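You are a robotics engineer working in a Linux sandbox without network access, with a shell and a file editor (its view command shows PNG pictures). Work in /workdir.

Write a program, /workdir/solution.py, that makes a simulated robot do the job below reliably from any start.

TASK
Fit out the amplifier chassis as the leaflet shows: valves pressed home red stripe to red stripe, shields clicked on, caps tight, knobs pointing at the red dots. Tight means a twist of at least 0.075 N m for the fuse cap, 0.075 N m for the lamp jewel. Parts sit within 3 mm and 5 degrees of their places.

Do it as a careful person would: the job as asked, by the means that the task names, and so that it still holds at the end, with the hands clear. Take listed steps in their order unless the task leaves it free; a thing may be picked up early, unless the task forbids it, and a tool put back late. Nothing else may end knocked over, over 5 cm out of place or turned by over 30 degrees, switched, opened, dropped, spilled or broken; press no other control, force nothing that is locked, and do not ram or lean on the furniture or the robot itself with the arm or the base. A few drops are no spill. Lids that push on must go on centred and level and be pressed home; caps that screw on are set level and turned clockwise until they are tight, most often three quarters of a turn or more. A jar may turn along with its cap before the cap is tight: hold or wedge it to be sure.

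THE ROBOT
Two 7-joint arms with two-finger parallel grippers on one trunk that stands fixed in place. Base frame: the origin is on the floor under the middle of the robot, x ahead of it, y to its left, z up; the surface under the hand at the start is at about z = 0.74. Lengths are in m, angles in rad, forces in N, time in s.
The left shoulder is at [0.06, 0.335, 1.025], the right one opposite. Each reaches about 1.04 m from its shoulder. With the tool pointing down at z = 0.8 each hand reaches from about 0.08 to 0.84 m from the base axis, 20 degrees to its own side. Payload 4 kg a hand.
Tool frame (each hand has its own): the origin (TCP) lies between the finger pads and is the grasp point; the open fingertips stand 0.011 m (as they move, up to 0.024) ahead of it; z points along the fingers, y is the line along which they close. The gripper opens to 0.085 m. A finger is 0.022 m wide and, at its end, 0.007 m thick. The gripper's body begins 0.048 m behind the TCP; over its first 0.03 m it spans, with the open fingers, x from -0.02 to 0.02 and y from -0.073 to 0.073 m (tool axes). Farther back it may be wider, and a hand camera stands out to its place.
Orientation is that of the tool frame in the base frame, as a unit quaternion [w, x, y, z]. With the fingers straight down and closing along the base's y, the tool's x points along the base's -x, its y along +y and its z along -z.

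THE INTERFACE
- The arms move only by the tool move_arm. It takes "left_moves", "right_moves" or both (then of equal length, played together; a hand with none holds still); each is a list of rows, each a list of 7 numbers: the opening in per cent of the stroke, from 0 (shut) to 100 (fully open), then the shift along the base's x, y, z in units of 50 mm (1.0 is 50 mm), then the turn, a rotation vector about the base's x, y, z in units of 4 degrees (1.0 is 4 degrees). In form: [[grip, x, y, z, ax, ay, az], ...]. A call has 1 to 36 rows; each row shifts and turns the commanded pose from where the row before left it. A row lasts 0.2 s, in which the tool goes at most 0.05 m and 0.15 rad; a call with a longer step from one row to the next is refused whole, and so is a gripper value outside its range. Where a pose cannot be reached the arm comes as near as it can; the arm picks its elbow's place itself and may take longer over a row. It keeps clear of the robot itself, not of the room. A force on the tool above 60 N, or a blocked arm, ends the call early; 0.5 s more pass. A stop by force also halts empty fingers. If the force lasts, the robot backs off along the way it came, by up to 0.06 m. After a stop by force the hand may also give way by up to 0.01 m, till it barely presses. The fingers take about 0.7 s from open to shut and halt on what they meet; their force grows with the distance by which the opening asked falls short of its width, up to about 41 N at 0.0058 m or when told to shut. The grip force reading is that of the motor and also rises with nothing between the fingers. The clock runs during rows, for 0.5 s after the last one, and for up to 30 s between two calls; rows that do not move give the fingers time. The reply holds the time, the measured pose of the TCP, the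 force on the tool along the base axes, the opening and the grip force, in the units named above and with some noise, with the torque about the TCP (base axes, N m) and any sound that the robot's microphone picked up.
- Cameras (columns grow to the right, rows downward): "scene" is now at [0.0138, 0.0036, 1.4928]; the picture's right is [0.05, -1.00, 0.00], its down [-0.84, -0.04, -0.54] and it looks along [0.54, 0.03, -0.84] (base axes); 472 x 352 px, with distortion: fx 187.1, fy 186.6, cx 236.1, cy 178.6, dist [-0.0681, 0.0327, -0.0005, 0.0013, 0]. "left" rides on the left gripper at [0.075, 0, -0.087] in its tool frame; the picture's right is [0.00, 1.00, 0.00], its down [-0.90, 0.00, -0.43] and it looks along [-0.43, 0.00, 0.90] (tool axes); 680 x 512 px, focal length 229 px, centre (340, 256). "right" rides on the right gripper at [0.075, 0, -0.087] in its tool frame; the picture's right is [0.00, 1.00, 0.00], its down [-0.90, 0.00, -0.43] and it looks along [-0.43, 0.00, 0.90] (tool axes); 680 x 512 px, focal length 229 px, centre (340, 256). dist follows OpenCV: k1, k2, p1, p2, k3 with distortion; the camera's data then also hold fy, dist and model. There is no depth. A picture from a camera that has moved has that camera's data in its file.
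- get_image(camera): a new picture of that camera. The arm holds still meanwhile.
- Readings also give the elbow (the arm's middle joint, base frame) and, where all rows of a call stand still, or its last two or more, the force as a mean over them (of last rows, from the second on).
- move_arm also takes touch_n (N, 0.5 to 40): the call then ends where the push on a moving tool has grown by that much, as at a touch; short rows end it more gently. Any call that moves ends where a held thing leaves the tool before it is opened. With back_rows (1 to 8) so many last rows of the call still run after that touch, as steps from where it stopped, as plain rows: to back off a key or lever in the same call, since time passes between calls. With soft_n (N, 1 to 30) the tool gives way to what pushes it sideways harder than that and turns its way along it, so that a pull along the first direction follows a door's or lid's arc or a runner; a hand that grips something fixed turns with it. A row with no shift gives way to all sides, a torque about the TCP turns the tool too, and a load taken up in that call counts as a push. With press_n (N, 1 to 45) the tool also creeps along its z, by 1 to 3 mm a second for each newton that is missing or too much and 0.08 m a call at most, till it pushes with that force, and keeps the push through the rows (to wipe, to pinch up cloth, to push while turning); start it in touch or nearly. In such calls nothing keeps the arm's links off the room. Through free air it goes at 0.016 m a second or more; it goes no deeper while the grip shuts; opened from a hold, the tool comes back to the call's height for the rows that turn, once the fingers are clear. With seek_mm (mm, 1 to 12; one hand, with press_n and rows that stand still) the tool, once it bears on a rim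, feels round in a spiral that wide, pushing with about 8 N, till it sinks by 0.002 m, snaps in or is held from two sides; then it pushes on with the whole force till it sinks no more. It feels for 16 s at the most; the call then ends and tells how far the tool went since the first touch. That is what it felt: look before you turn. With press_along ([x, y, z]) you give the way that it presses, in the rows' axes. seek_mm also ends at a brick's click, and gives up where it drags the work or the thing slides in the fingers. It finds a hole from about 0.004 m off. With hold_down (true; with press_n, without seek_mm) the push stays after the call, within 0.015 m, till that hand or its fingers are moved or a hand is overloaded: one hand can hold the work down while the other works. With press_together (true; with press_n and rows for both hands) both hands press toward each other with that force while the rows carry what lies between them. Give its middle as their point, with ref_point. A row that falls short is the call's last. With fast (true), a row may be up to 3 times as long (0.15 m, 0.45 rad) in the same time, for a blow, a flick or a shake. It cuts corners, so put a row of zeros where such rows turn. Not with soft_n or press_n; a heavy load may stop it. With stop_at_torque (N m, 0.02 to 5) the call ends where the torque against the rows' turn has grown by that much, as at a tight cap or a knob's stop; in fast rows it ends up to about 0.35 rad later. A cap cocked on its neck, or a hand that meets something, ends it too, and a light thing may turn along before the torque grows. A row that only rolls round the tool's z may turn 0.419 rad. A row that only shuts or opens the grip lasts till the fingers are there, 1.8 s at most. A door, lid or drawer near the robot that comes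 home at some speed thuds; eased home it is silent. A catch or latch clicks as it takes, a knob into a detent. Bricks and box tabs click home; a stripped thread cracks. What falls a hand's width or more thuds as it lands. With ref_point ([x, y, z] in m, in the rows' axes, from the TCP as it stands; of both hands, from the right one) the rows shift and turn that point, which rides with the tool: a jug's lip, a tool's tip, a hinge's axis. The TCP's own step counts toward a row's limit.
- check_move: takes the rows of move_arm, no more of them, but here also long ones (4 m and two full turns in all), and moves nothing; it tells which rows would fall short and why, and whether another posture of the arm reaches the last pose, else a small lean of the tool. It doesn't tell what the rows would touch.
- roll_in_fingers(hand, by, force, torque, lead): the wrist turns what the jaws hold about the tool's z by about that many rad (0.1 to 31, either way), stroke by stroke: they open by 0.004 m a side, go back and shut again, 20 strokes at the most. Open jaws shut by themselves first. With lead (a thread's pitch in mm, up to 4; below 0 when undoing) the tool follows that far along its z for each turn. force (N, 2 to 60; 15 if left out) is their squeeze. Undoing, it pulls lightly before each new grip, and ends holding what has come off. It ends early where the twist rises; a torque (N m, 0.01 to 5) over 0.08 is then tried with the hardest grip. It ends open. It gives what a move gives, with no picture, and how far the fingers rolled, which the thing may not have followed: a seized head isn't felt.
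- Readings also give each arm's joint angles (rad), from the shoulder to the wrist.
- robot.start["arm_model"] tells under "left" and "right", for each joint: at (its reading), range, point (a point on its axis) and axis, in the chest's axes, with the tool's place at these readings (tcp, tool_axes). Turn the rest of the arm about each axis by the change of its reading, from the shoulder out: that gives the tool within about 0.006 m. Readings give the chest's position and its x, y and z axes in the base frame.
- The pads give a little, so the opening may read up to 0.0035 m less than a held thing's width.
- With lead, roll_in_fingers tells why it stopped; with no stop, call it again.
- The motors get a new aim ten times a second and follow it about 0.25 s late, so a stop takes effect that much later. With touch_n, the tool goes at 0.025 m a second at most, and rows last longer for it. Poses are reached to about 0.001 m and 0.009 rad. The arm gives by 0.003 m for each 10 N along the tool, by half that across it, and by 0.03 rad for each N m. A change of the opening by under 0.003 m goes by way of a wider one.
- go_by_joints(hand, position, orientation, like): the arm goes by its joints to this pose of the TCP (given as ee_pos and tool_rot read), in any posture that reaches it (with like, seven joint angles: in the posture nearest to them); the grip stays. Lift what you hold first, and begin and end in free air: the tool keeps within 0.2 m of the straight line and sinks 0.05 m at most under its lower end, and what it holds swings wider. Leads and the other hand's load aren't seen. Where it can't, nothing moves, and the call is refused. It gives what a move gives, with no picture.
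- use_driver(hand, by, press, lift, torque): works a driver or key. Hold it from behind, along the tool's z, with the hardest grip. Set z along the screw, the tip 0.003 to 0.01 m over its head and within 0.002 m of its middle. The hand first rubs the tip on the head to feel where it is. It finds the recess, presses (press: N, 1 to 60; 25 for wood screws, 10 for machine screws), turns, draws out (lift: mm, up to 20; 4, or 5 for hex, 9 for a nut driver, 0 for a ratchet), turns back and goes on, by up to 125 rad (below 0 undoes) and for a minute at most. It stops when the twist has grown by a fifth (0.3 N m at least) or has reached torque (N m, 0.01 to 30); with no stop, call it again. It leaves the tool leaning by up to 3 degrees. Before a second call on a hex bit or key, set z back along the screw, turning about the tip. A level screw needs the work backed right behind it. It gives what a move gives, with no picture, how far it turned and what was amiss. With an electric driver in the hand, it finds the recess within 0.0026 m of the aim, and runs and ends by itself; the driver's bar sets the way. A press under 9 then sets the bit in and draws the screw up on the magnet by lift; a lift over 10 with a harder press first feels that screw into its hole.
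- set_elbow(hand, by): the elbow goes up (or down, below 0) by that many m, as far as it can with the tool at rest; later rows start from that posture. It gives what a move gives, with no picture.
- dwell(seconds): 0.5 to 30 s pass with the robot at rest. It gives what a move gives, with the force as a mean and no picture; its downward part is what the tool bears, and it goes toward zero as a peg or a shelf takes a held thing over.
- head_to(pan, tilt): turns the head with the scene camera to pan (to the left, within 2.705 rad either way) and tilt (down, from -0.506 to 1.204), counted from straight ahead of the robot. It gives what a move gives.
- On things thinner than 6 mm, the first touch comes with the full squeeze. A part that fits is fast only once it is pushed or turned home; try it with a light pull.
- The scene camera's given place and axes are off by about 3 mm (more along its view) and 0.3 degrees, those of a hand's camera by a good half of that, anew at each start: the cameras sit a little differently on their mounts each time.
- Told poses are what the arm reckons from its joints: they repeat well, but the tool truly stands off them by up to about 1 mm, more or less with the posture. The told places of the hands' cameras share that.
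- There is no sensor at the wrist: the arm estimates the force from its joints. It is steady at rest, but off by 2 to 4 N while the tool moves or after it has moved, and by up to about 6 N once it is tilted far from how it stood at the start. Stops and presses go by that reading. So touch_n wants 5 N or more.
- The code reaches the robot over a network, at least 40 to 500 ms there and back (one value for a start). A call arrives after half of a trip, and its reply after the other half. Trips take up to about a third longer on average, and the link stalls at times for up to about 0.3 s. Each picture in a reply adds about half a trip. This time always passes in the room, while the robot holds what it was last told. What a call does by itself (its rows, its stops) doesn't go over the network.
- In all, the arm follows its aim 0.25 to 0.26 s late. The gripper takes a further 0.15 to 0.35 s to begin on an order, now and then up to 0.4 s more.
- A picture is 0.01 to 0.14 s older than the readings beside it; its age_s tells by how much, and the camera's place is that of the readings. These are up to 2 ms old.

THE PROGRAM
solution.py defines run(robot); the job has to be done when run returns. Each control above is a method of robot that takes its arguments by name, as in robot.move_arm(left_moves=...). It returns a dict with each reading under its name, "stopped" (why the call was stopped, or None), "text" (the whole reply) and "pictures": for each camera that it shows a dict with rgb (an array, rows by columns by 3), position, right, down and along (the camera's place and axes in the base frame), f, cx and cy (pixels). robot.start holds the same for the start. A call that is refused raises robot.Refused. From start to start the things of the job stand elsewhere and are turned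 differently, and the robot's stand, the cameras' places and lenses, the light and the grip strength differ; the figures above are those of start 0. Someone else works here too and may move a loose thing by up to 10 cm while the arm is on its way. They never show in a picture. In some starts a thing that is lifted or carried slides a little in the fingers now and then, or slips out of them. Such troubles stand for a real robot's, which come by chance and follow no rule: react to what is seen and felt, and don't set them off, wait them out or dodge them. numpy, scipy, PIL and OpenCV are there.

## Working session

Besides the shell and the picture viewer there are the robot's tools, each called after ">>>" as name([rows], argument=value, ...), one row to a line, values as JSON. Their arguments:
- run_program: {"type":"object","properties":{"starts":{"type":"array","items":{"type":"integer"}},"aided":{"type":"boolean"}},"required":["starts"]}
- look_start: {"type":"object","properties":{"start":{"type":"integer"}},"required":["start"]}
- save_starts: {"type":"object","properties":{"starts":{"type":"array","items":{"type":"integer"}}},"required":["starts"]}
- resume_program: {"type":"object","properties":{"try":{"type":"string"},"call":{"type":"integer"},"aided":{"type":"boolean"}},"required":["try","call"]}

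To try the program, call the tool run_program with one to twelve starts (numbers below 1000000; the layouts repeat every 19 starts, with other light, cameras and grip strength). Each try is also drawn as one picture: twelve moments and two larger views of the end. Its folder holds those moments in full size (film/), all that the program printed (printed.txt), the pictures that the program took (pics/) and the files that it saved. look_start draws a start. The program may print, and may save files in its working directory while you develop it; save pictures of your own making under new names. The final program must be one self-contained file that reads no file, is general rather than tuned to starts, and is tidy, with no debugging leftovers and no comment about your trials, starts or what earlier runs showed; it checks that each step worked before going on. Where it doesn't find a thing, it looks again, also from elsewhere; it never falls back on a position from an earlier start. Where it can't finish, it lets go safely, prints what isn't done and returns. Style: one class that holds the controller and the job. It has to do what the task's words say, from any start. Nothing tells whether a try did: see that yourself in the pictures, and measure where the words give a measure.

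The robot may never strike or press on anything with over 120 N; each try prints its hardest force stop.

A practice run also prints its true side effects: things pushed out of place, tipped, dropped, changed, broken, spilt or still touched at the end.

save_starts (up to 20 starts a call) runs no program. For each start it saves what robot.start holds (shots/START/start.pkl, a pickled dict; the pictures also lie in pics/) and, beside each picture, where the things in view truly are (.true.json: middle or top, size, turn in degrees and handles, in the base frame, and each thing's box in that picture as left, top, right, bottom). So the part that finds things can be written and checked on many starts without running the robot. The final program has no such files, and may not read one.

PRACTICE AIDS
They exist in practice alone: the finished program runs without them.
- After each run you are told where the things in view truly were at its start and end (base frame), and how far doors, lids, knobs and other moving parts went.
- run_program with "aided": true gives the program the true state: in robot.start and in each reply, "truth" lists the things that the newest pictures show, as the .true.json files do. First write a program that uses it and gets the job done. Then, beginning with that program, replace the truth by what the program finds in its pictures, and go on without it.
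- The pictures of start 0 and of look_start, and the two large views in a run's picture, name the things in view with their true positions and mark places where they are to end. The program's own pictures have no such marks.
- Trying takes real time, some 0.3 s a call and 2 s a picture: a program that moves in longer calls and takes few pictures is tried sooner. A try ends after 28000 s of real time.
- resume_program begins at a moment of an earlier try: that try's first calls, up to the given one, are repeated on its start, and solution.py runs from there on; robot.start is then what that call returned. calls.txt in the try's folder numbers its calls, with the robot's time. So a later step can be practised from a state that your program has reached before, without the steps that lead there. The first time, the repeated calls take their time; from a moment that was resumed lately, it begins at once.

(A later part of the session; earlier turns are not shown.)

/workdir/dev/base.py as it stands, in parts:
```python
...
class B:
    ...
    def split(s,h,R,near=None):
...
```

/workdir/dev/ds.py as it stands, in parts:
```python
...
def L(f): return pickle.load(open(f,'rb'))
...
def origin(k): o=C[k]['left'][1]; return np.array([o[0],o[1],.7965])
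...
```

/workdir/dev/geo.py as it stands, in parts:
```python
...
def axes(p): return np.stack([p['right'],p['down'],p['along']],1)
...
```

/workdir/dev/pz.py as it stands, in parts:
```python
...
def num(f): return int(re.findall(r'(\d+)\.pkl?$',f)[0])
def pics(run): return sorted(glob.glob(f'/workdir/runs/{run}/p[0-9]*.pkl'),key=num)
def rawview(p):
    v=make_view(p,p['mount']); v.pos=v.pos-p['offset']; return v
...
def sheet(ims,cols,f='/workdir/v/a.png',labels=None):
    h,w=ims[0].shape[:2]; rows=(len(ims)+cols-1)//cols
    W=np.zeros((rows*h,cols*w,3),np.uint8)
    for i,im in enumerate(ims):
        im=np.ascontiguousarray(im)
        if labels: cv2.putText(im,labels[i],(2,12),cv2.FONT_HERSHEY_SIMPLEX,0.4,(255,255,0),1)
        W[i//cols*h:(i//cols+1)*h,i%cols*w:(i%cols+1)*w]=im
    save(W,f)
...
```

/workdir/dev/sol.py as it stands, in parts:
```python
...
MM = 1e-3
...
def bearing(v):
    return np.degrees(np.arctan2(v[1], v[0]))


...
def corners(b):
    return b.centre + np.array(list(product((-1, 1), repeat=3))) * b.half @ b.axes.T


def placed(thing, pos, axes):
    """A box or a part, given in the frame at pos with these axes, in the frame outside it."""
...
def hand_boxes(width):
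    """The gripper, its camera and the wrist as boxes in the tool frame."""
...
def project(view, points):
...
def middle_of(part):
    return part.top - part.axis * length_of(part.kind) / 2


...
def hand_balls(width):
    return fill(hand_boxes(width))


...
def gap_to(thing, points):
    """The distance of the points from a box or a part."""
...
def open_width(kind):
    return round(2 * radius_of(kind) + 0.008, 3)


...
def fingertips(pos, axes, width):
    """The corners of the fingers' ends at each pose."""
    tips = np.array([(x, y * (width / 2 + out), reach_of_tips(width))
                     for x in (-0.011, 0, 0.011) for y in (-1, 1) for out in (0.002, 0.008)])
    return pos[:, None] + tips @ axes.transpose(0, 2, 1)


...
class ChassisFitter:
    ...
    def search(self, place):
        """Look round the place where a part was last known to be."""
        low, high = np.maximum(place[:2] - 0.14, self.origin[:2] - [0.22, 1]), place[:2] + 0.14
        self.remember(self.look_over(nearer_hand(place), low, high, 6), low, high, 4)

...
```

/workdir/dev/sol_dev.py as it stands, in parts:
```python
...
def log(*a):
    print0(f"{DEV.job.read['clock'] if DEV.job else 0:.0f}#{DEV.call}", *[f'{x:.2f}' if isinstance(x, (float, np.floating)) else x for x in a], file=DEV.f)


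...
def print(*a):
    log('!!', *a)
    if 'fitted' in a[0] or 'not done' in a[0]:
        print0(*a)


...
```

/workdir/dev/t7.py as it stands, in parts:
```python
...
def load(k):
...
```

```bash
cd /workdir && for s in 7 2; do echo == $s; grep -E '!!|SLIP|END|noway|short|REFUSED|push|missed|seen|grasp' runs/018_start$s/log.txt | cut -c1-210 | tail -48; done
```

```text
== 7
196#139 seen left bulb@[ 74 338 -52] tilt 90 tr 0.74 |err [ 0.6  0.4 -0.2] ttilt 88 sg inf was 0.77
196#139 grasp left slant 90 lay 10.31 [   9.7    2.5 -165.5]
210#148   missed off [ 1.5 -2.   5.4] F [0.9, -0.4, 2.5] [0.03, -0.13, -0.14]
214#150 !! bulb: the fingers missed the bulb
227#163 !! bulb: the bulb is not there
256#178 !! bulb: the bulb is not there
398#281 seen left bulb@[ 73 342 -52] tilt 90 tr 0.81 |err [ 0.3  0.3 -0.2] ttilt 88 sg inf was 0.74
398#281 grasp left slant 90 lay 10.65 [ 9.6  2.8 16.2]
417#289   missed off [-0.1 -1.8  9.4] F [-1.3, 0.3, 0.2] [0.08, -0.28, -0.07]
419#290 !! bulb: the fingers missed the bulb
442#303 seen left bulb@[ 72 342 -52] tilt 90 tr 0.95 |err [ 0.1  0.4 -0.2] ttilt 88 sg inf was 0.81
442#303 grasp left slant 90 lay 13.38 [ 9.7  2.6 14.9]
457#310   missed off [ 0.  -1.5  9.7] F [-0.3, -0.5, 1.2] [0.13, -0.12, 0.22]
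459#311 !! bulb: the fingers missed the bulb
477#324 seen left bulb@[ 73 342 -52] tilt 90 tr 0.80 |err [ 0.4  0.4 -0.2] ttilt 88 sg inf was 0.95
477#324 grasp left slant 90 lay 13.48 [   9.7    2.4 -166.3]
490#331   missed off [ 0.4 -2.3  8.8] F [-0.9, -0.2, 0.8] [0.27, -0.33, -0.06]
492#332 !! bulb: the fingers missed the bulb
514#347 !! bulb: the bulb is not there
529#359 !! bulb: the bulb is not there
680#463 seen left bulb@[ 72 342 -52] tilt 90 tr 0.87 |err [-0.2  0.3 -0.2] ttilt 88 sg inf was 0.77
680#463 grasp left slant 90 lay 15.14 [   9.7    2.4 -165.9]
690#470   missed off [ 0.7 -2.1  9. ] F [-1.4, 0.2, 1.7] [-0.03, -0.37, 0.0]
692#471 !! bulb: the fingers missed the bulb
706#484 seen left bulb@[ 72 342 -52] tilt 90 tr 0.78 |err [-0.2  0.4 -0.2] ttilt 88 sg inf was 0.87
706#484 grasp left slant 90 lay 15.32 [ 9.7  2.5 14.2]
721#491   missed off [ 0.8 -2.1  9. ] F [0.1, 0.4, 0.0] [0.26, -0.13, 0.05]
723#492 !! bulb: the fingers missed the bulb
750#507 !! bulb: the bulb is not plain to see
773#522 seen left bulb@[ 73 342 -52] tilt 90 tr 0.88 |err [ 0.3  0.4 -0.2] ttilt 88 sg inf was 0.78
773#522 grasp left slant 90 lay 16.87 [ 9.7  2.6 15. ]
788#529   missed off [ 0.5 -1.8  9.4] F [-0.3, -0.9, 2.1] [0.25, -0.33, 0.15]
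789#530 !! bulb: the fingers missed the bulb
930#632 seen left bulb@[ 72 342 -52] tilt 90 tr 0.85 |err [ 0.   0.4 -0.2] ttilt 88 sg inf was 0.80
930#632 grasp left slant 90 lay 17.21 [   9.7    2.5 -165.3]
941#639   missed off [-0.1 -1.9  9.4] F [-0.7, 0.5, 1.6] [0.02, -0.26, 0.05]
943#640 !! bulb: the fingers missed the bulb
958#653 seen left bulb@[ 73 342 -52] tilt 90 tr 0.93 |err [ 0.2  0.2 -0.2] ttilt 88 sg inf was 0.85
958#653 grasp left slant 90 lay 18.48 [ 9.6  2.7 15.5]
974#660   missed off [ 0.1 -2.1  9.5] F [-0.5, 0.1, 1.2] [0.29, -0.34, 0.12]
976#661 !! bulb: the fingers missed the bulb
999#674 seen left bulb@[ 72 342 -52] tilt 90 tr 0.94 |err [-0.1  0.2 -0.2] ttilt 88 sg inf was 0.93
999#674 grasp left slant 90 lay 19.10 [   9.6    2.7 -164.1]
1010#680   missed off [ 0.4 -1.2  9.7] F [-0.2, 0.6, 1.9] [0.06, -0.07, 0.0]
1012#681 !! bulb: the fingers missed the bulb
1035#696 !! bulb: the bulb is not plain to see
1171#790 !! not done: bulb, fuse, jewel, fuse cap, small valve, shield, power valve, rectifier, knob
1171#790 END cpu 134.24 real 862.61 MB 272
== 2
1217#635 !! rectifier: the fingers missed the rectifier
1235#648 seen left rectifier@[ 21 315 -38] tilt 90 tr 1.20 mark None |err [ 0.5 -1.1  1. ] ttilt 91 sg inf was 1.07
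1235#648 grasp left slant 90 pass 5.91 [-10.    0.3  -1.9]
1251#655   missed off [ 0.4  1.6 11.1] F [-0.7, 0.8, 1.3] [-0.02, 0.15, -0.04]
1252#656 !! rectifier: the fingers missed the rectifier
1272#669 seen left rectifier@[ 21 316 -38] tilt 90 tr 1.17 mark None |err [ 0.3 -0.9  1. ] ttilt 91 sg inf was 1.20
1272#669 grasp left slant 90 pass 7.97 [-10.    0.3  -1.7]
1292#677   missed off [ 0.8  1.7 10.6] F [-0.4, 1.7, -0.1] [-0.23, 0.12, 0.05]
1293#678 !! rectifier: the fingers missed the rectifier
1434#780 seen left rectifier@[ 20 316 -38] tilt 90 tr 1.04 mark None |err [-0.7 -0.8  1. ] ttilt 91 sg inf was 1.17
1434#780 grasp left slant 90 pass 7.67 [-10.    0.6 176.4]
1446#786   missed off [ 0.1  1.3 10.4] F [0.6, -0.5, 0.5] [-0.01, 0.31, -0.05]
1448#787 !! rectifier: the fingers missed the rectifier
1464#800 seen left rectifier@[ 21 315 -38] tilt 90 tr 1.25 mark None |err [ 0.1 -1.   1. ] ttilt 91 sg inf was 1.04
1464#800 grasp left slant 65 pass 9.20 [-10.1 -24.8   0.6]
1480#807   missed off [-8.4  3.7 16.8] F [1.9, 1.4, 0.3] [-0.15, 0.28, -0.2]
1482#808 !! rectifier: the fingers missed the rectifier
1496#816   check left hand would fall short: row 1, 2, 3 (row 1: joint 5, 7 at its end (1 is at the shoulder); short by 0.028 m and 0.0 rad; another posture of the arm reaches the last pose)
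1517#823 seen left rectifier@[ 21 316 -38] tilt 90 tr 1.07 mark None |err [ 0.3 -0.8  1. ] ttilt 91 sg inf was 1.25
1517#823 grasp left slant 65 pass 8.90 [ -10.2  -24.8 -179.6]
1531#830   missed off [-8.   3.2 16.8] F [-1.6, 0.6, 2.4] [-0.22, 0.04, 0.04]
1533#831 !! rectifier: the fingers missed the rectifier
1703#938 seen left rectifier@[ 21 316 -38] tilt 90 tr 1.13 mark None |err [ 0.4 -0.7  1. ] ttilt 91 sg inf was 1.11
1703#938 grasp left slant 90 pass 9.67 [-10.    0.5 177.3]
1714#945   missed off [ 0.6  2.1 11.3] F [-0.3, 1.0, 2.0] [-0.22, -0.02, 0.01]
1716#946 !! rectifier: the fingers missed the rectifier
1732#959 seen left rectifier@[ 21 316 -38] tilt 90 tr 1.14 mark None |err [ 0.4 -0.9  1. ] ttilt 91 sg inf was 1.13
1732#959 grasp left slant 90 pass 9.99 [-10.    0.4  -2.3]
1751#967   missed off [ 1.1  1.7 11.2] F [0.5, -0.7, -1.6] [0.11, 0.17, 0.06]
1752#968 !! rectifier: the fingers missed the rectifier
1769#981 seen left rectifier@[ 21 316 -38] tilt 90 tr 1.11 mark None |err [ 0.4 -0.8  1. ] ttilt 91 sg inf was 1.14
1769#981 grasp left slant 65 pass 11.42 [ -10.2  -24.8 -179.7]
1782#988   missed off [-8.3  4.  17.4] F [-2.5, 3.1, -0.8] [-0.43, -0.3, -0.18]
1784#989 !! rectifier: the fingers missed the rectifier
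1943#1092 seen left rectifier@[ 21 315 -38] tilt 90 tr 1.04 mark None |err [ 0.5 -1.1  1. ] ttilt 91 sg inf was 1.16
1943#1092 grasp left slant 115 pass 8.98 [-7.9 25.6 -5.4]
1958#1098   missed off [ 9.   3.7 19.5] F [-1.2, 0.3, 0.6] [0.07, -0.02, -0.12]
1959#1099 !! rectifier: the fingers missed the rectifier
1973#1112 seen left rectifier@[ 21 315 -38] tilt 90 tr 1.09 mark None |err [ 0.3 -1.   1. ] ttilt 91 sg inf was 1.04
1973#1112 grasp left slant 90 pass 12.26 [-10.    0.5 177.1]
1988#1119   missed off [ 0.8  1.9 10.5] F [0.5, 0.9, -0.9] [-0.24, 0.07, -0.13]
1990#1120 !! rectifier: the fingers missed the rectifier
2008#1133 seen left rectifier@[ 21 316 -38] tilt 90 tr 1.14 mark None |err [ 0.2 -0.8  1. ] ttilt 91 sg inf was 1.09
2008#1133 grasp left slant 65 pass 11.44 [-10.2 -24.8   0.4]
2029#1141   missed off [-7.5  2.7 17.3] F [-0.5, 0.3, 0.0] [0.14, 0.0, -0.13]
2031#1142 !! rectifier: the fingers missed the rectifier
2161#1232 !! not done: rectifier, knob
2161#1232 END cpu 144.64 real 1618.72 MB 271
```

```bash
cd /workdir && for s in 1 24 11 16; do echo == $s; grep -E '!!|SLIP|END|noway|short|REFUSED|push|missed' runs/018_start$s/log.txt | cut -c1-190; done
```

```text
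== 1
23#13   check left hand would fall short: row 7, 8, 9, 10, 11, 12, 13, 14, 15, 16, 17, 18, 19, 20, 21, 22 (row 7: joint 6, 7 at its end (1 is at the shoulder); short by 0.001 m and 0.07 rad;
28#17   check left hand would fall short: row 15, 16, 17, 18, 19, 20, 21, 22, 23, 24, 25, 26, 27, 28, 29, 30 (row 15: joint 7 at its end (1 is at the shoulder); short by 0.0 m and 0.105 rad;
825#397 push left [-56 178 -28] [-17.5  -0.  -94.6] [-71.8   5.8   0. ]
1778#902 !! all parts are fitted
1778#902 END cpu 69.16 real 1302.76 MB 266
== 24
1400#920 !! all parts are fitted
1400#920 END cpu 77.44 real 1157.99 MB 265
== 11
447#257 !! fuse cap: the fuse cap is not plain to see
458#269 !! fuse cap: the fuse cap is not there
1570#925 !! all parts are fitted
1570#925 END cpu 78.05 real 1244.71 MB 266
== 16
10#12   check left hand would fall short: row 2, 3, 4, 5, 6, 7, 8, 9, 10, 11, 12, 13, 14, 15, 16, 17 (row 2: joint 6, 7 at its end (1 is at the shoulder); short by 0.002 m and 0.122 rad; ano
1120#727 !! knob: the knob is not there
1255#825 !! all parts are fitted
1255#825 END cpu 59.93 real 1008.64 MB 265
```

```bash
cd /workdir/dev && export OMP_NUM_THREADS=1 OPENBLAS_NUM_THREADS=1 && cat > q23.py <<'E'
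from pz import *
np.set_printoptions(precision=1,suppress=True,linewidth=250)
def wire(im,v,b,col,clip=None):
    c=corners(b)
    if clip is not None: c=np.clip(c,clip-.14,clip+.14)
    for i in range(8):
        for j in range(i):
            if bin(i^j).count('1')==1 and min((c[[i,j]]-v.pos)@v.axes[:,2])>.02: cv2.line(im,*map(tuple,np.int32(project(v,c[[i,j]])*2*16+8)),col,1,cv2.LINE_AA,4)
if __name__=='__main__':
  ims=[]
  for run,n,off in (('018_start7',303,[0,-1.5,9.7]),('018_start2',648,[.4,1.6,11.1])):
    S=L(f'../runs/{run}/grasp_{n}.pk'); pl=S['plan']; o=S['origin']; m=middle_of(pl.part); w=open_width(pl.part.kind)
    H=[placed(b,pl.pos+np.array(off)*MM,pl.axes) for b in hand_boxes(w)]; B=hand_balls(w); cen=pl.pos+np.array(off)*MM+B[:,:3]@pl.axes.T
    print(run,'origin',o,'tcp',(pl.pos-o)*1000,'rack',(S['rack'].centre-o)*1000,bearing(S['rack'].axes[:,0]),'tips',((fingertips((pl.pos+np.array(off)*MM)[None],pl.axes[None],w)[0]-o)*1000+[0,0,56.5])[[0,1,2,3,8,9,10,11]].tolist().__repr__()[:0])
    print(((fingertips((pl.pos+np.array(off)*MM)[None],pl.axes[None],w)[0]-o)*1000+[0,0,56.5])[[1,3,9,11]].ravel())
    for t in S['boxes']+S['loose']:
        g=gap_to(t,cen)-B[:,3]
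        if g.min()<.012: print('   ',getattr(t,'name',None) or t.kind,f'{g.min()*1000:.1f}','at tool',B[g.argmin(),:3]*1000)
    F=[f for f in pics(run) if num(f)<=n][-4:]
    for f in F[:3]:
        p=L(f); v=rawview(p); im=cv2.resize(v.rgb,None,fx=2,fy=2,interpolation=cv2.INTER_CUBIC)
        for b in S['boxes']:
            if b.name in('pedals','rack'): wire(im,v,b,(0,255,0),m if b.name=='pedals' else None)
        for b in H:
            if b.name=='finger': wire(im,v,b,(255,0,255))
        c=np.int32(project(v,m)*2); im=cv2.copyMakeBorder(im,300,300,300,300,cv2.BORDER_CONSTANT); ims.append(im[c[1]+70:c[1]+530,c[0]+70:c[0]+530])
    for p in [L(f) for f in F]:
        for t in p['truth']:
            if 'pedal' in t['name']: print(t['name'],(np.array(t['centre'])-o)*1000,t.get('size')); 
  sheet(ims,3)
E
python3 q23.py | uniq
```

```text
018_start7 origin [0.5 0.  0.8] tcp [ 77.2 339.  -29.6] rack [-38.  230.  -46.5] -1.5000000000000002 tips 
[ 91.1 328.2  10.1  82.5 360.5  16.   69.9 322.5  10.1  61.2 354.9  16. ]
    pedals 7.6 at tool [-7.  13.  19.9]
    rectifier 2.6 at tool [  7.  -13.   19.9]
    bulb 8.9 at tool [  7.  -13.   19.9]
018_start2 origin [ 0.4 -0.   0.8] tcp [ 20.6 319.  -18. ] rack [ -2.  240.  -46.5] 0.0 tips 
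[ 30.8 287.   33.8  32.8 346.1  23.4   8.9 287.7  33.8  10.8 346.8  23.4]
    rectifier 7.6 at tool [-2.3 26.  17.3]
```

View /workdir/v/a.png

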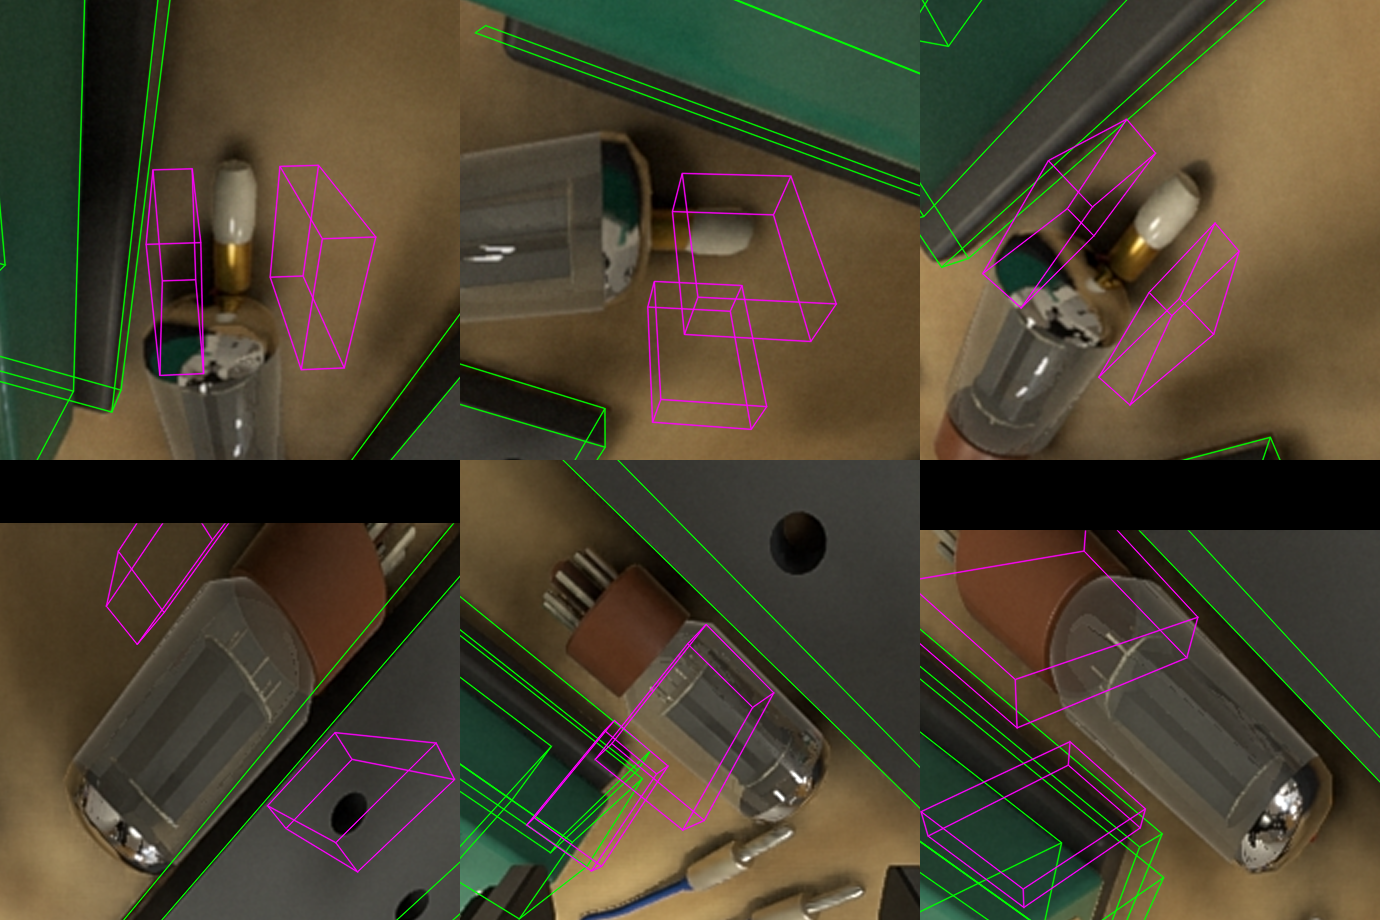

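```bash
cd /workdir/dev && export OMP_NUM_THREADS=1 OPENBLAS_NUM_THREADS=1 && cat > q24.py <<'E'
from pz import *
np.set_printoptions(precision=0,suppress=True,linewidth=250)
def surf(w):
    P=[]
    for b in hand_boxes(w):
        if b.name in('finger','link','palm'):
            g=np.array(list(product(np.linspace(-1,1,9),repeat=3))); P.append(b.centre+g*b.half@b.axes.T)
    return np.vstack(P)
Y=np.array([355,360,364,368,372,376,380,390])
print(Y)
for run in ('018_start7','018_start2','016_start7','018_start16','017_start14'):
    n=None
    for l in open(f'../runs/{run}/log.txt'):
        m=re.match(r'\d+#(\d+) grasp',l)
        if m: n=m[1]
        m=re.search(r'(missed|shut).* off \[(.*?)\]',l)
        if m:
            S=L(f'../runs/{run}/grasp_{n}.pk'); pl=S['plan']; P=(pl.pos+np.array(m[2].split(),float)*MM+surf(open_width(pl.part.kind))@pl.axes.T-S['origin'])*1000+[0,0,56.5]
            P=P[(P[:,0]>5)&(P[:,0]<150)]
            z=np.array([P[P[:,1]>y,2].min() if (P[:,1]>y).any() else 999 for y in Y])
            if z[0]<100: print(run[4:],n,m[1],z)
for k in (2,7):
    for f in glob.glob(f'../shots/{k}/pics/*scene*.true.json'):
        import json
        J=json.load(open(f)); J=J if isinstance(J,list) else J.get('things',J)
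        print([t for t in J if 'pedal' in str(t)][:2],origin(k))
print([t for k in T for t in T[k] if 'pedal' in t['name']][:3])
E
python3 q24.py | cut -c1-600
```

```text
[355 360 364 368 372 376 380 390]
start7 139 shut [ 12.  57.  57.  57.  62.  87.  95. 999.]
start7 139 missed [ 12.  57.  57.  57.  62.  87.  95. 999.]
start7 281 missed [ 15.  16.  59.  61.  61.  66.  84. 121.]
start7 303 missed [ 15.  16.  59.  62.  62.  67.  84. 121.]
start7 324 missed [ 14.  55.  60.  61.  61.  66.  91. 120.]
start7 463 missed [ 15.  55.  60.  61.  61.  66.  91. 121.]
start7 484 missed [ 15.  55.  60.  61.  61.  66.  91. 121.]
start7 522 missed [ 15.  16.  59.  61.  61.  66.  84. 121.]
start7 632 missed [ 15.  16.  61.  61.  61.  66.  91. 121.]
start7 653 missed [ 15.  55.  61.  61.  61.  66.  91. 121.]
start7 674 missed [ 15.  16.  59.  62.  62.  67.  84. 112.]
start2 360 shut [ 35.  73.  73.  99. 133. 999. 999. 999.]
start2 628 missed [61. 62. 62. 62. 62. 62. 65. 94.]
start2 648 missed [61. 62. 62. 62. 62. 62. 75. 94.]
start2 669 missed [61. 61. 62. 62. 62. 62. 65. 94.]
start2 780 missed [61. 61. 62. 62. 62. 62. 65. 94.]
start2 800 missed [57. 58. 59. 59. 59. 59. 62. 94.]
start2 823 missed [58. 58. 59. 59. 59. 59. 62. 93.]
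start2 938 missed [61. 62. 63. 63. 63. 63. 65. 94.]
start2 959 missed [61. 62. 63. 63. 63. 63. 65. 94.]
start2 981 missed [58. 59. 59. 59. 59. 59. 62. 93.]
start2 1092 missed [58. 61. 61. 61. 61. 64. 69. 96.]
start2 1112 missed [61. 61. 62. 62. 62. 62. 75. 94.]
start2 1133 missed [58. 59. 59. 59. 59. 60. 67. 93.]
start7 494 shut [  7.  51.  51.  53.  58.  76.  91. 999.]
start16 590 shut [ 49. 999. 999. 999. 999. 999. 999. 999.]
start14 629 shut [45. 53. 53. 53. 61. 61. 69. 92.]
[] [ 0. -0.  1.]
[] [0. 0. 1.]
[]
```

```bash
cd /workdir; wc -l src/*.py; ls runs | tail -30
```

```text
   117 src/a_head.py
   555 src/b_see.py
   163 src/c_room.py
   344 src/d_plan.py
   863 src/e_job.py
  2042 total
013_start28
013_start29
013_start30
014_start0
014_start19
015_start0
015_start4
015_start5
016_start1
016_start10
016_start12
016_start13
016_start17
016_start18
016_start7
016_start8
017_start1
017_start11
017_start14
017_start16
017_start2
017_start24
017_start3
017_start7
018_start1
018_start11
018_start16
018_start2
018_start24
018_start7
```

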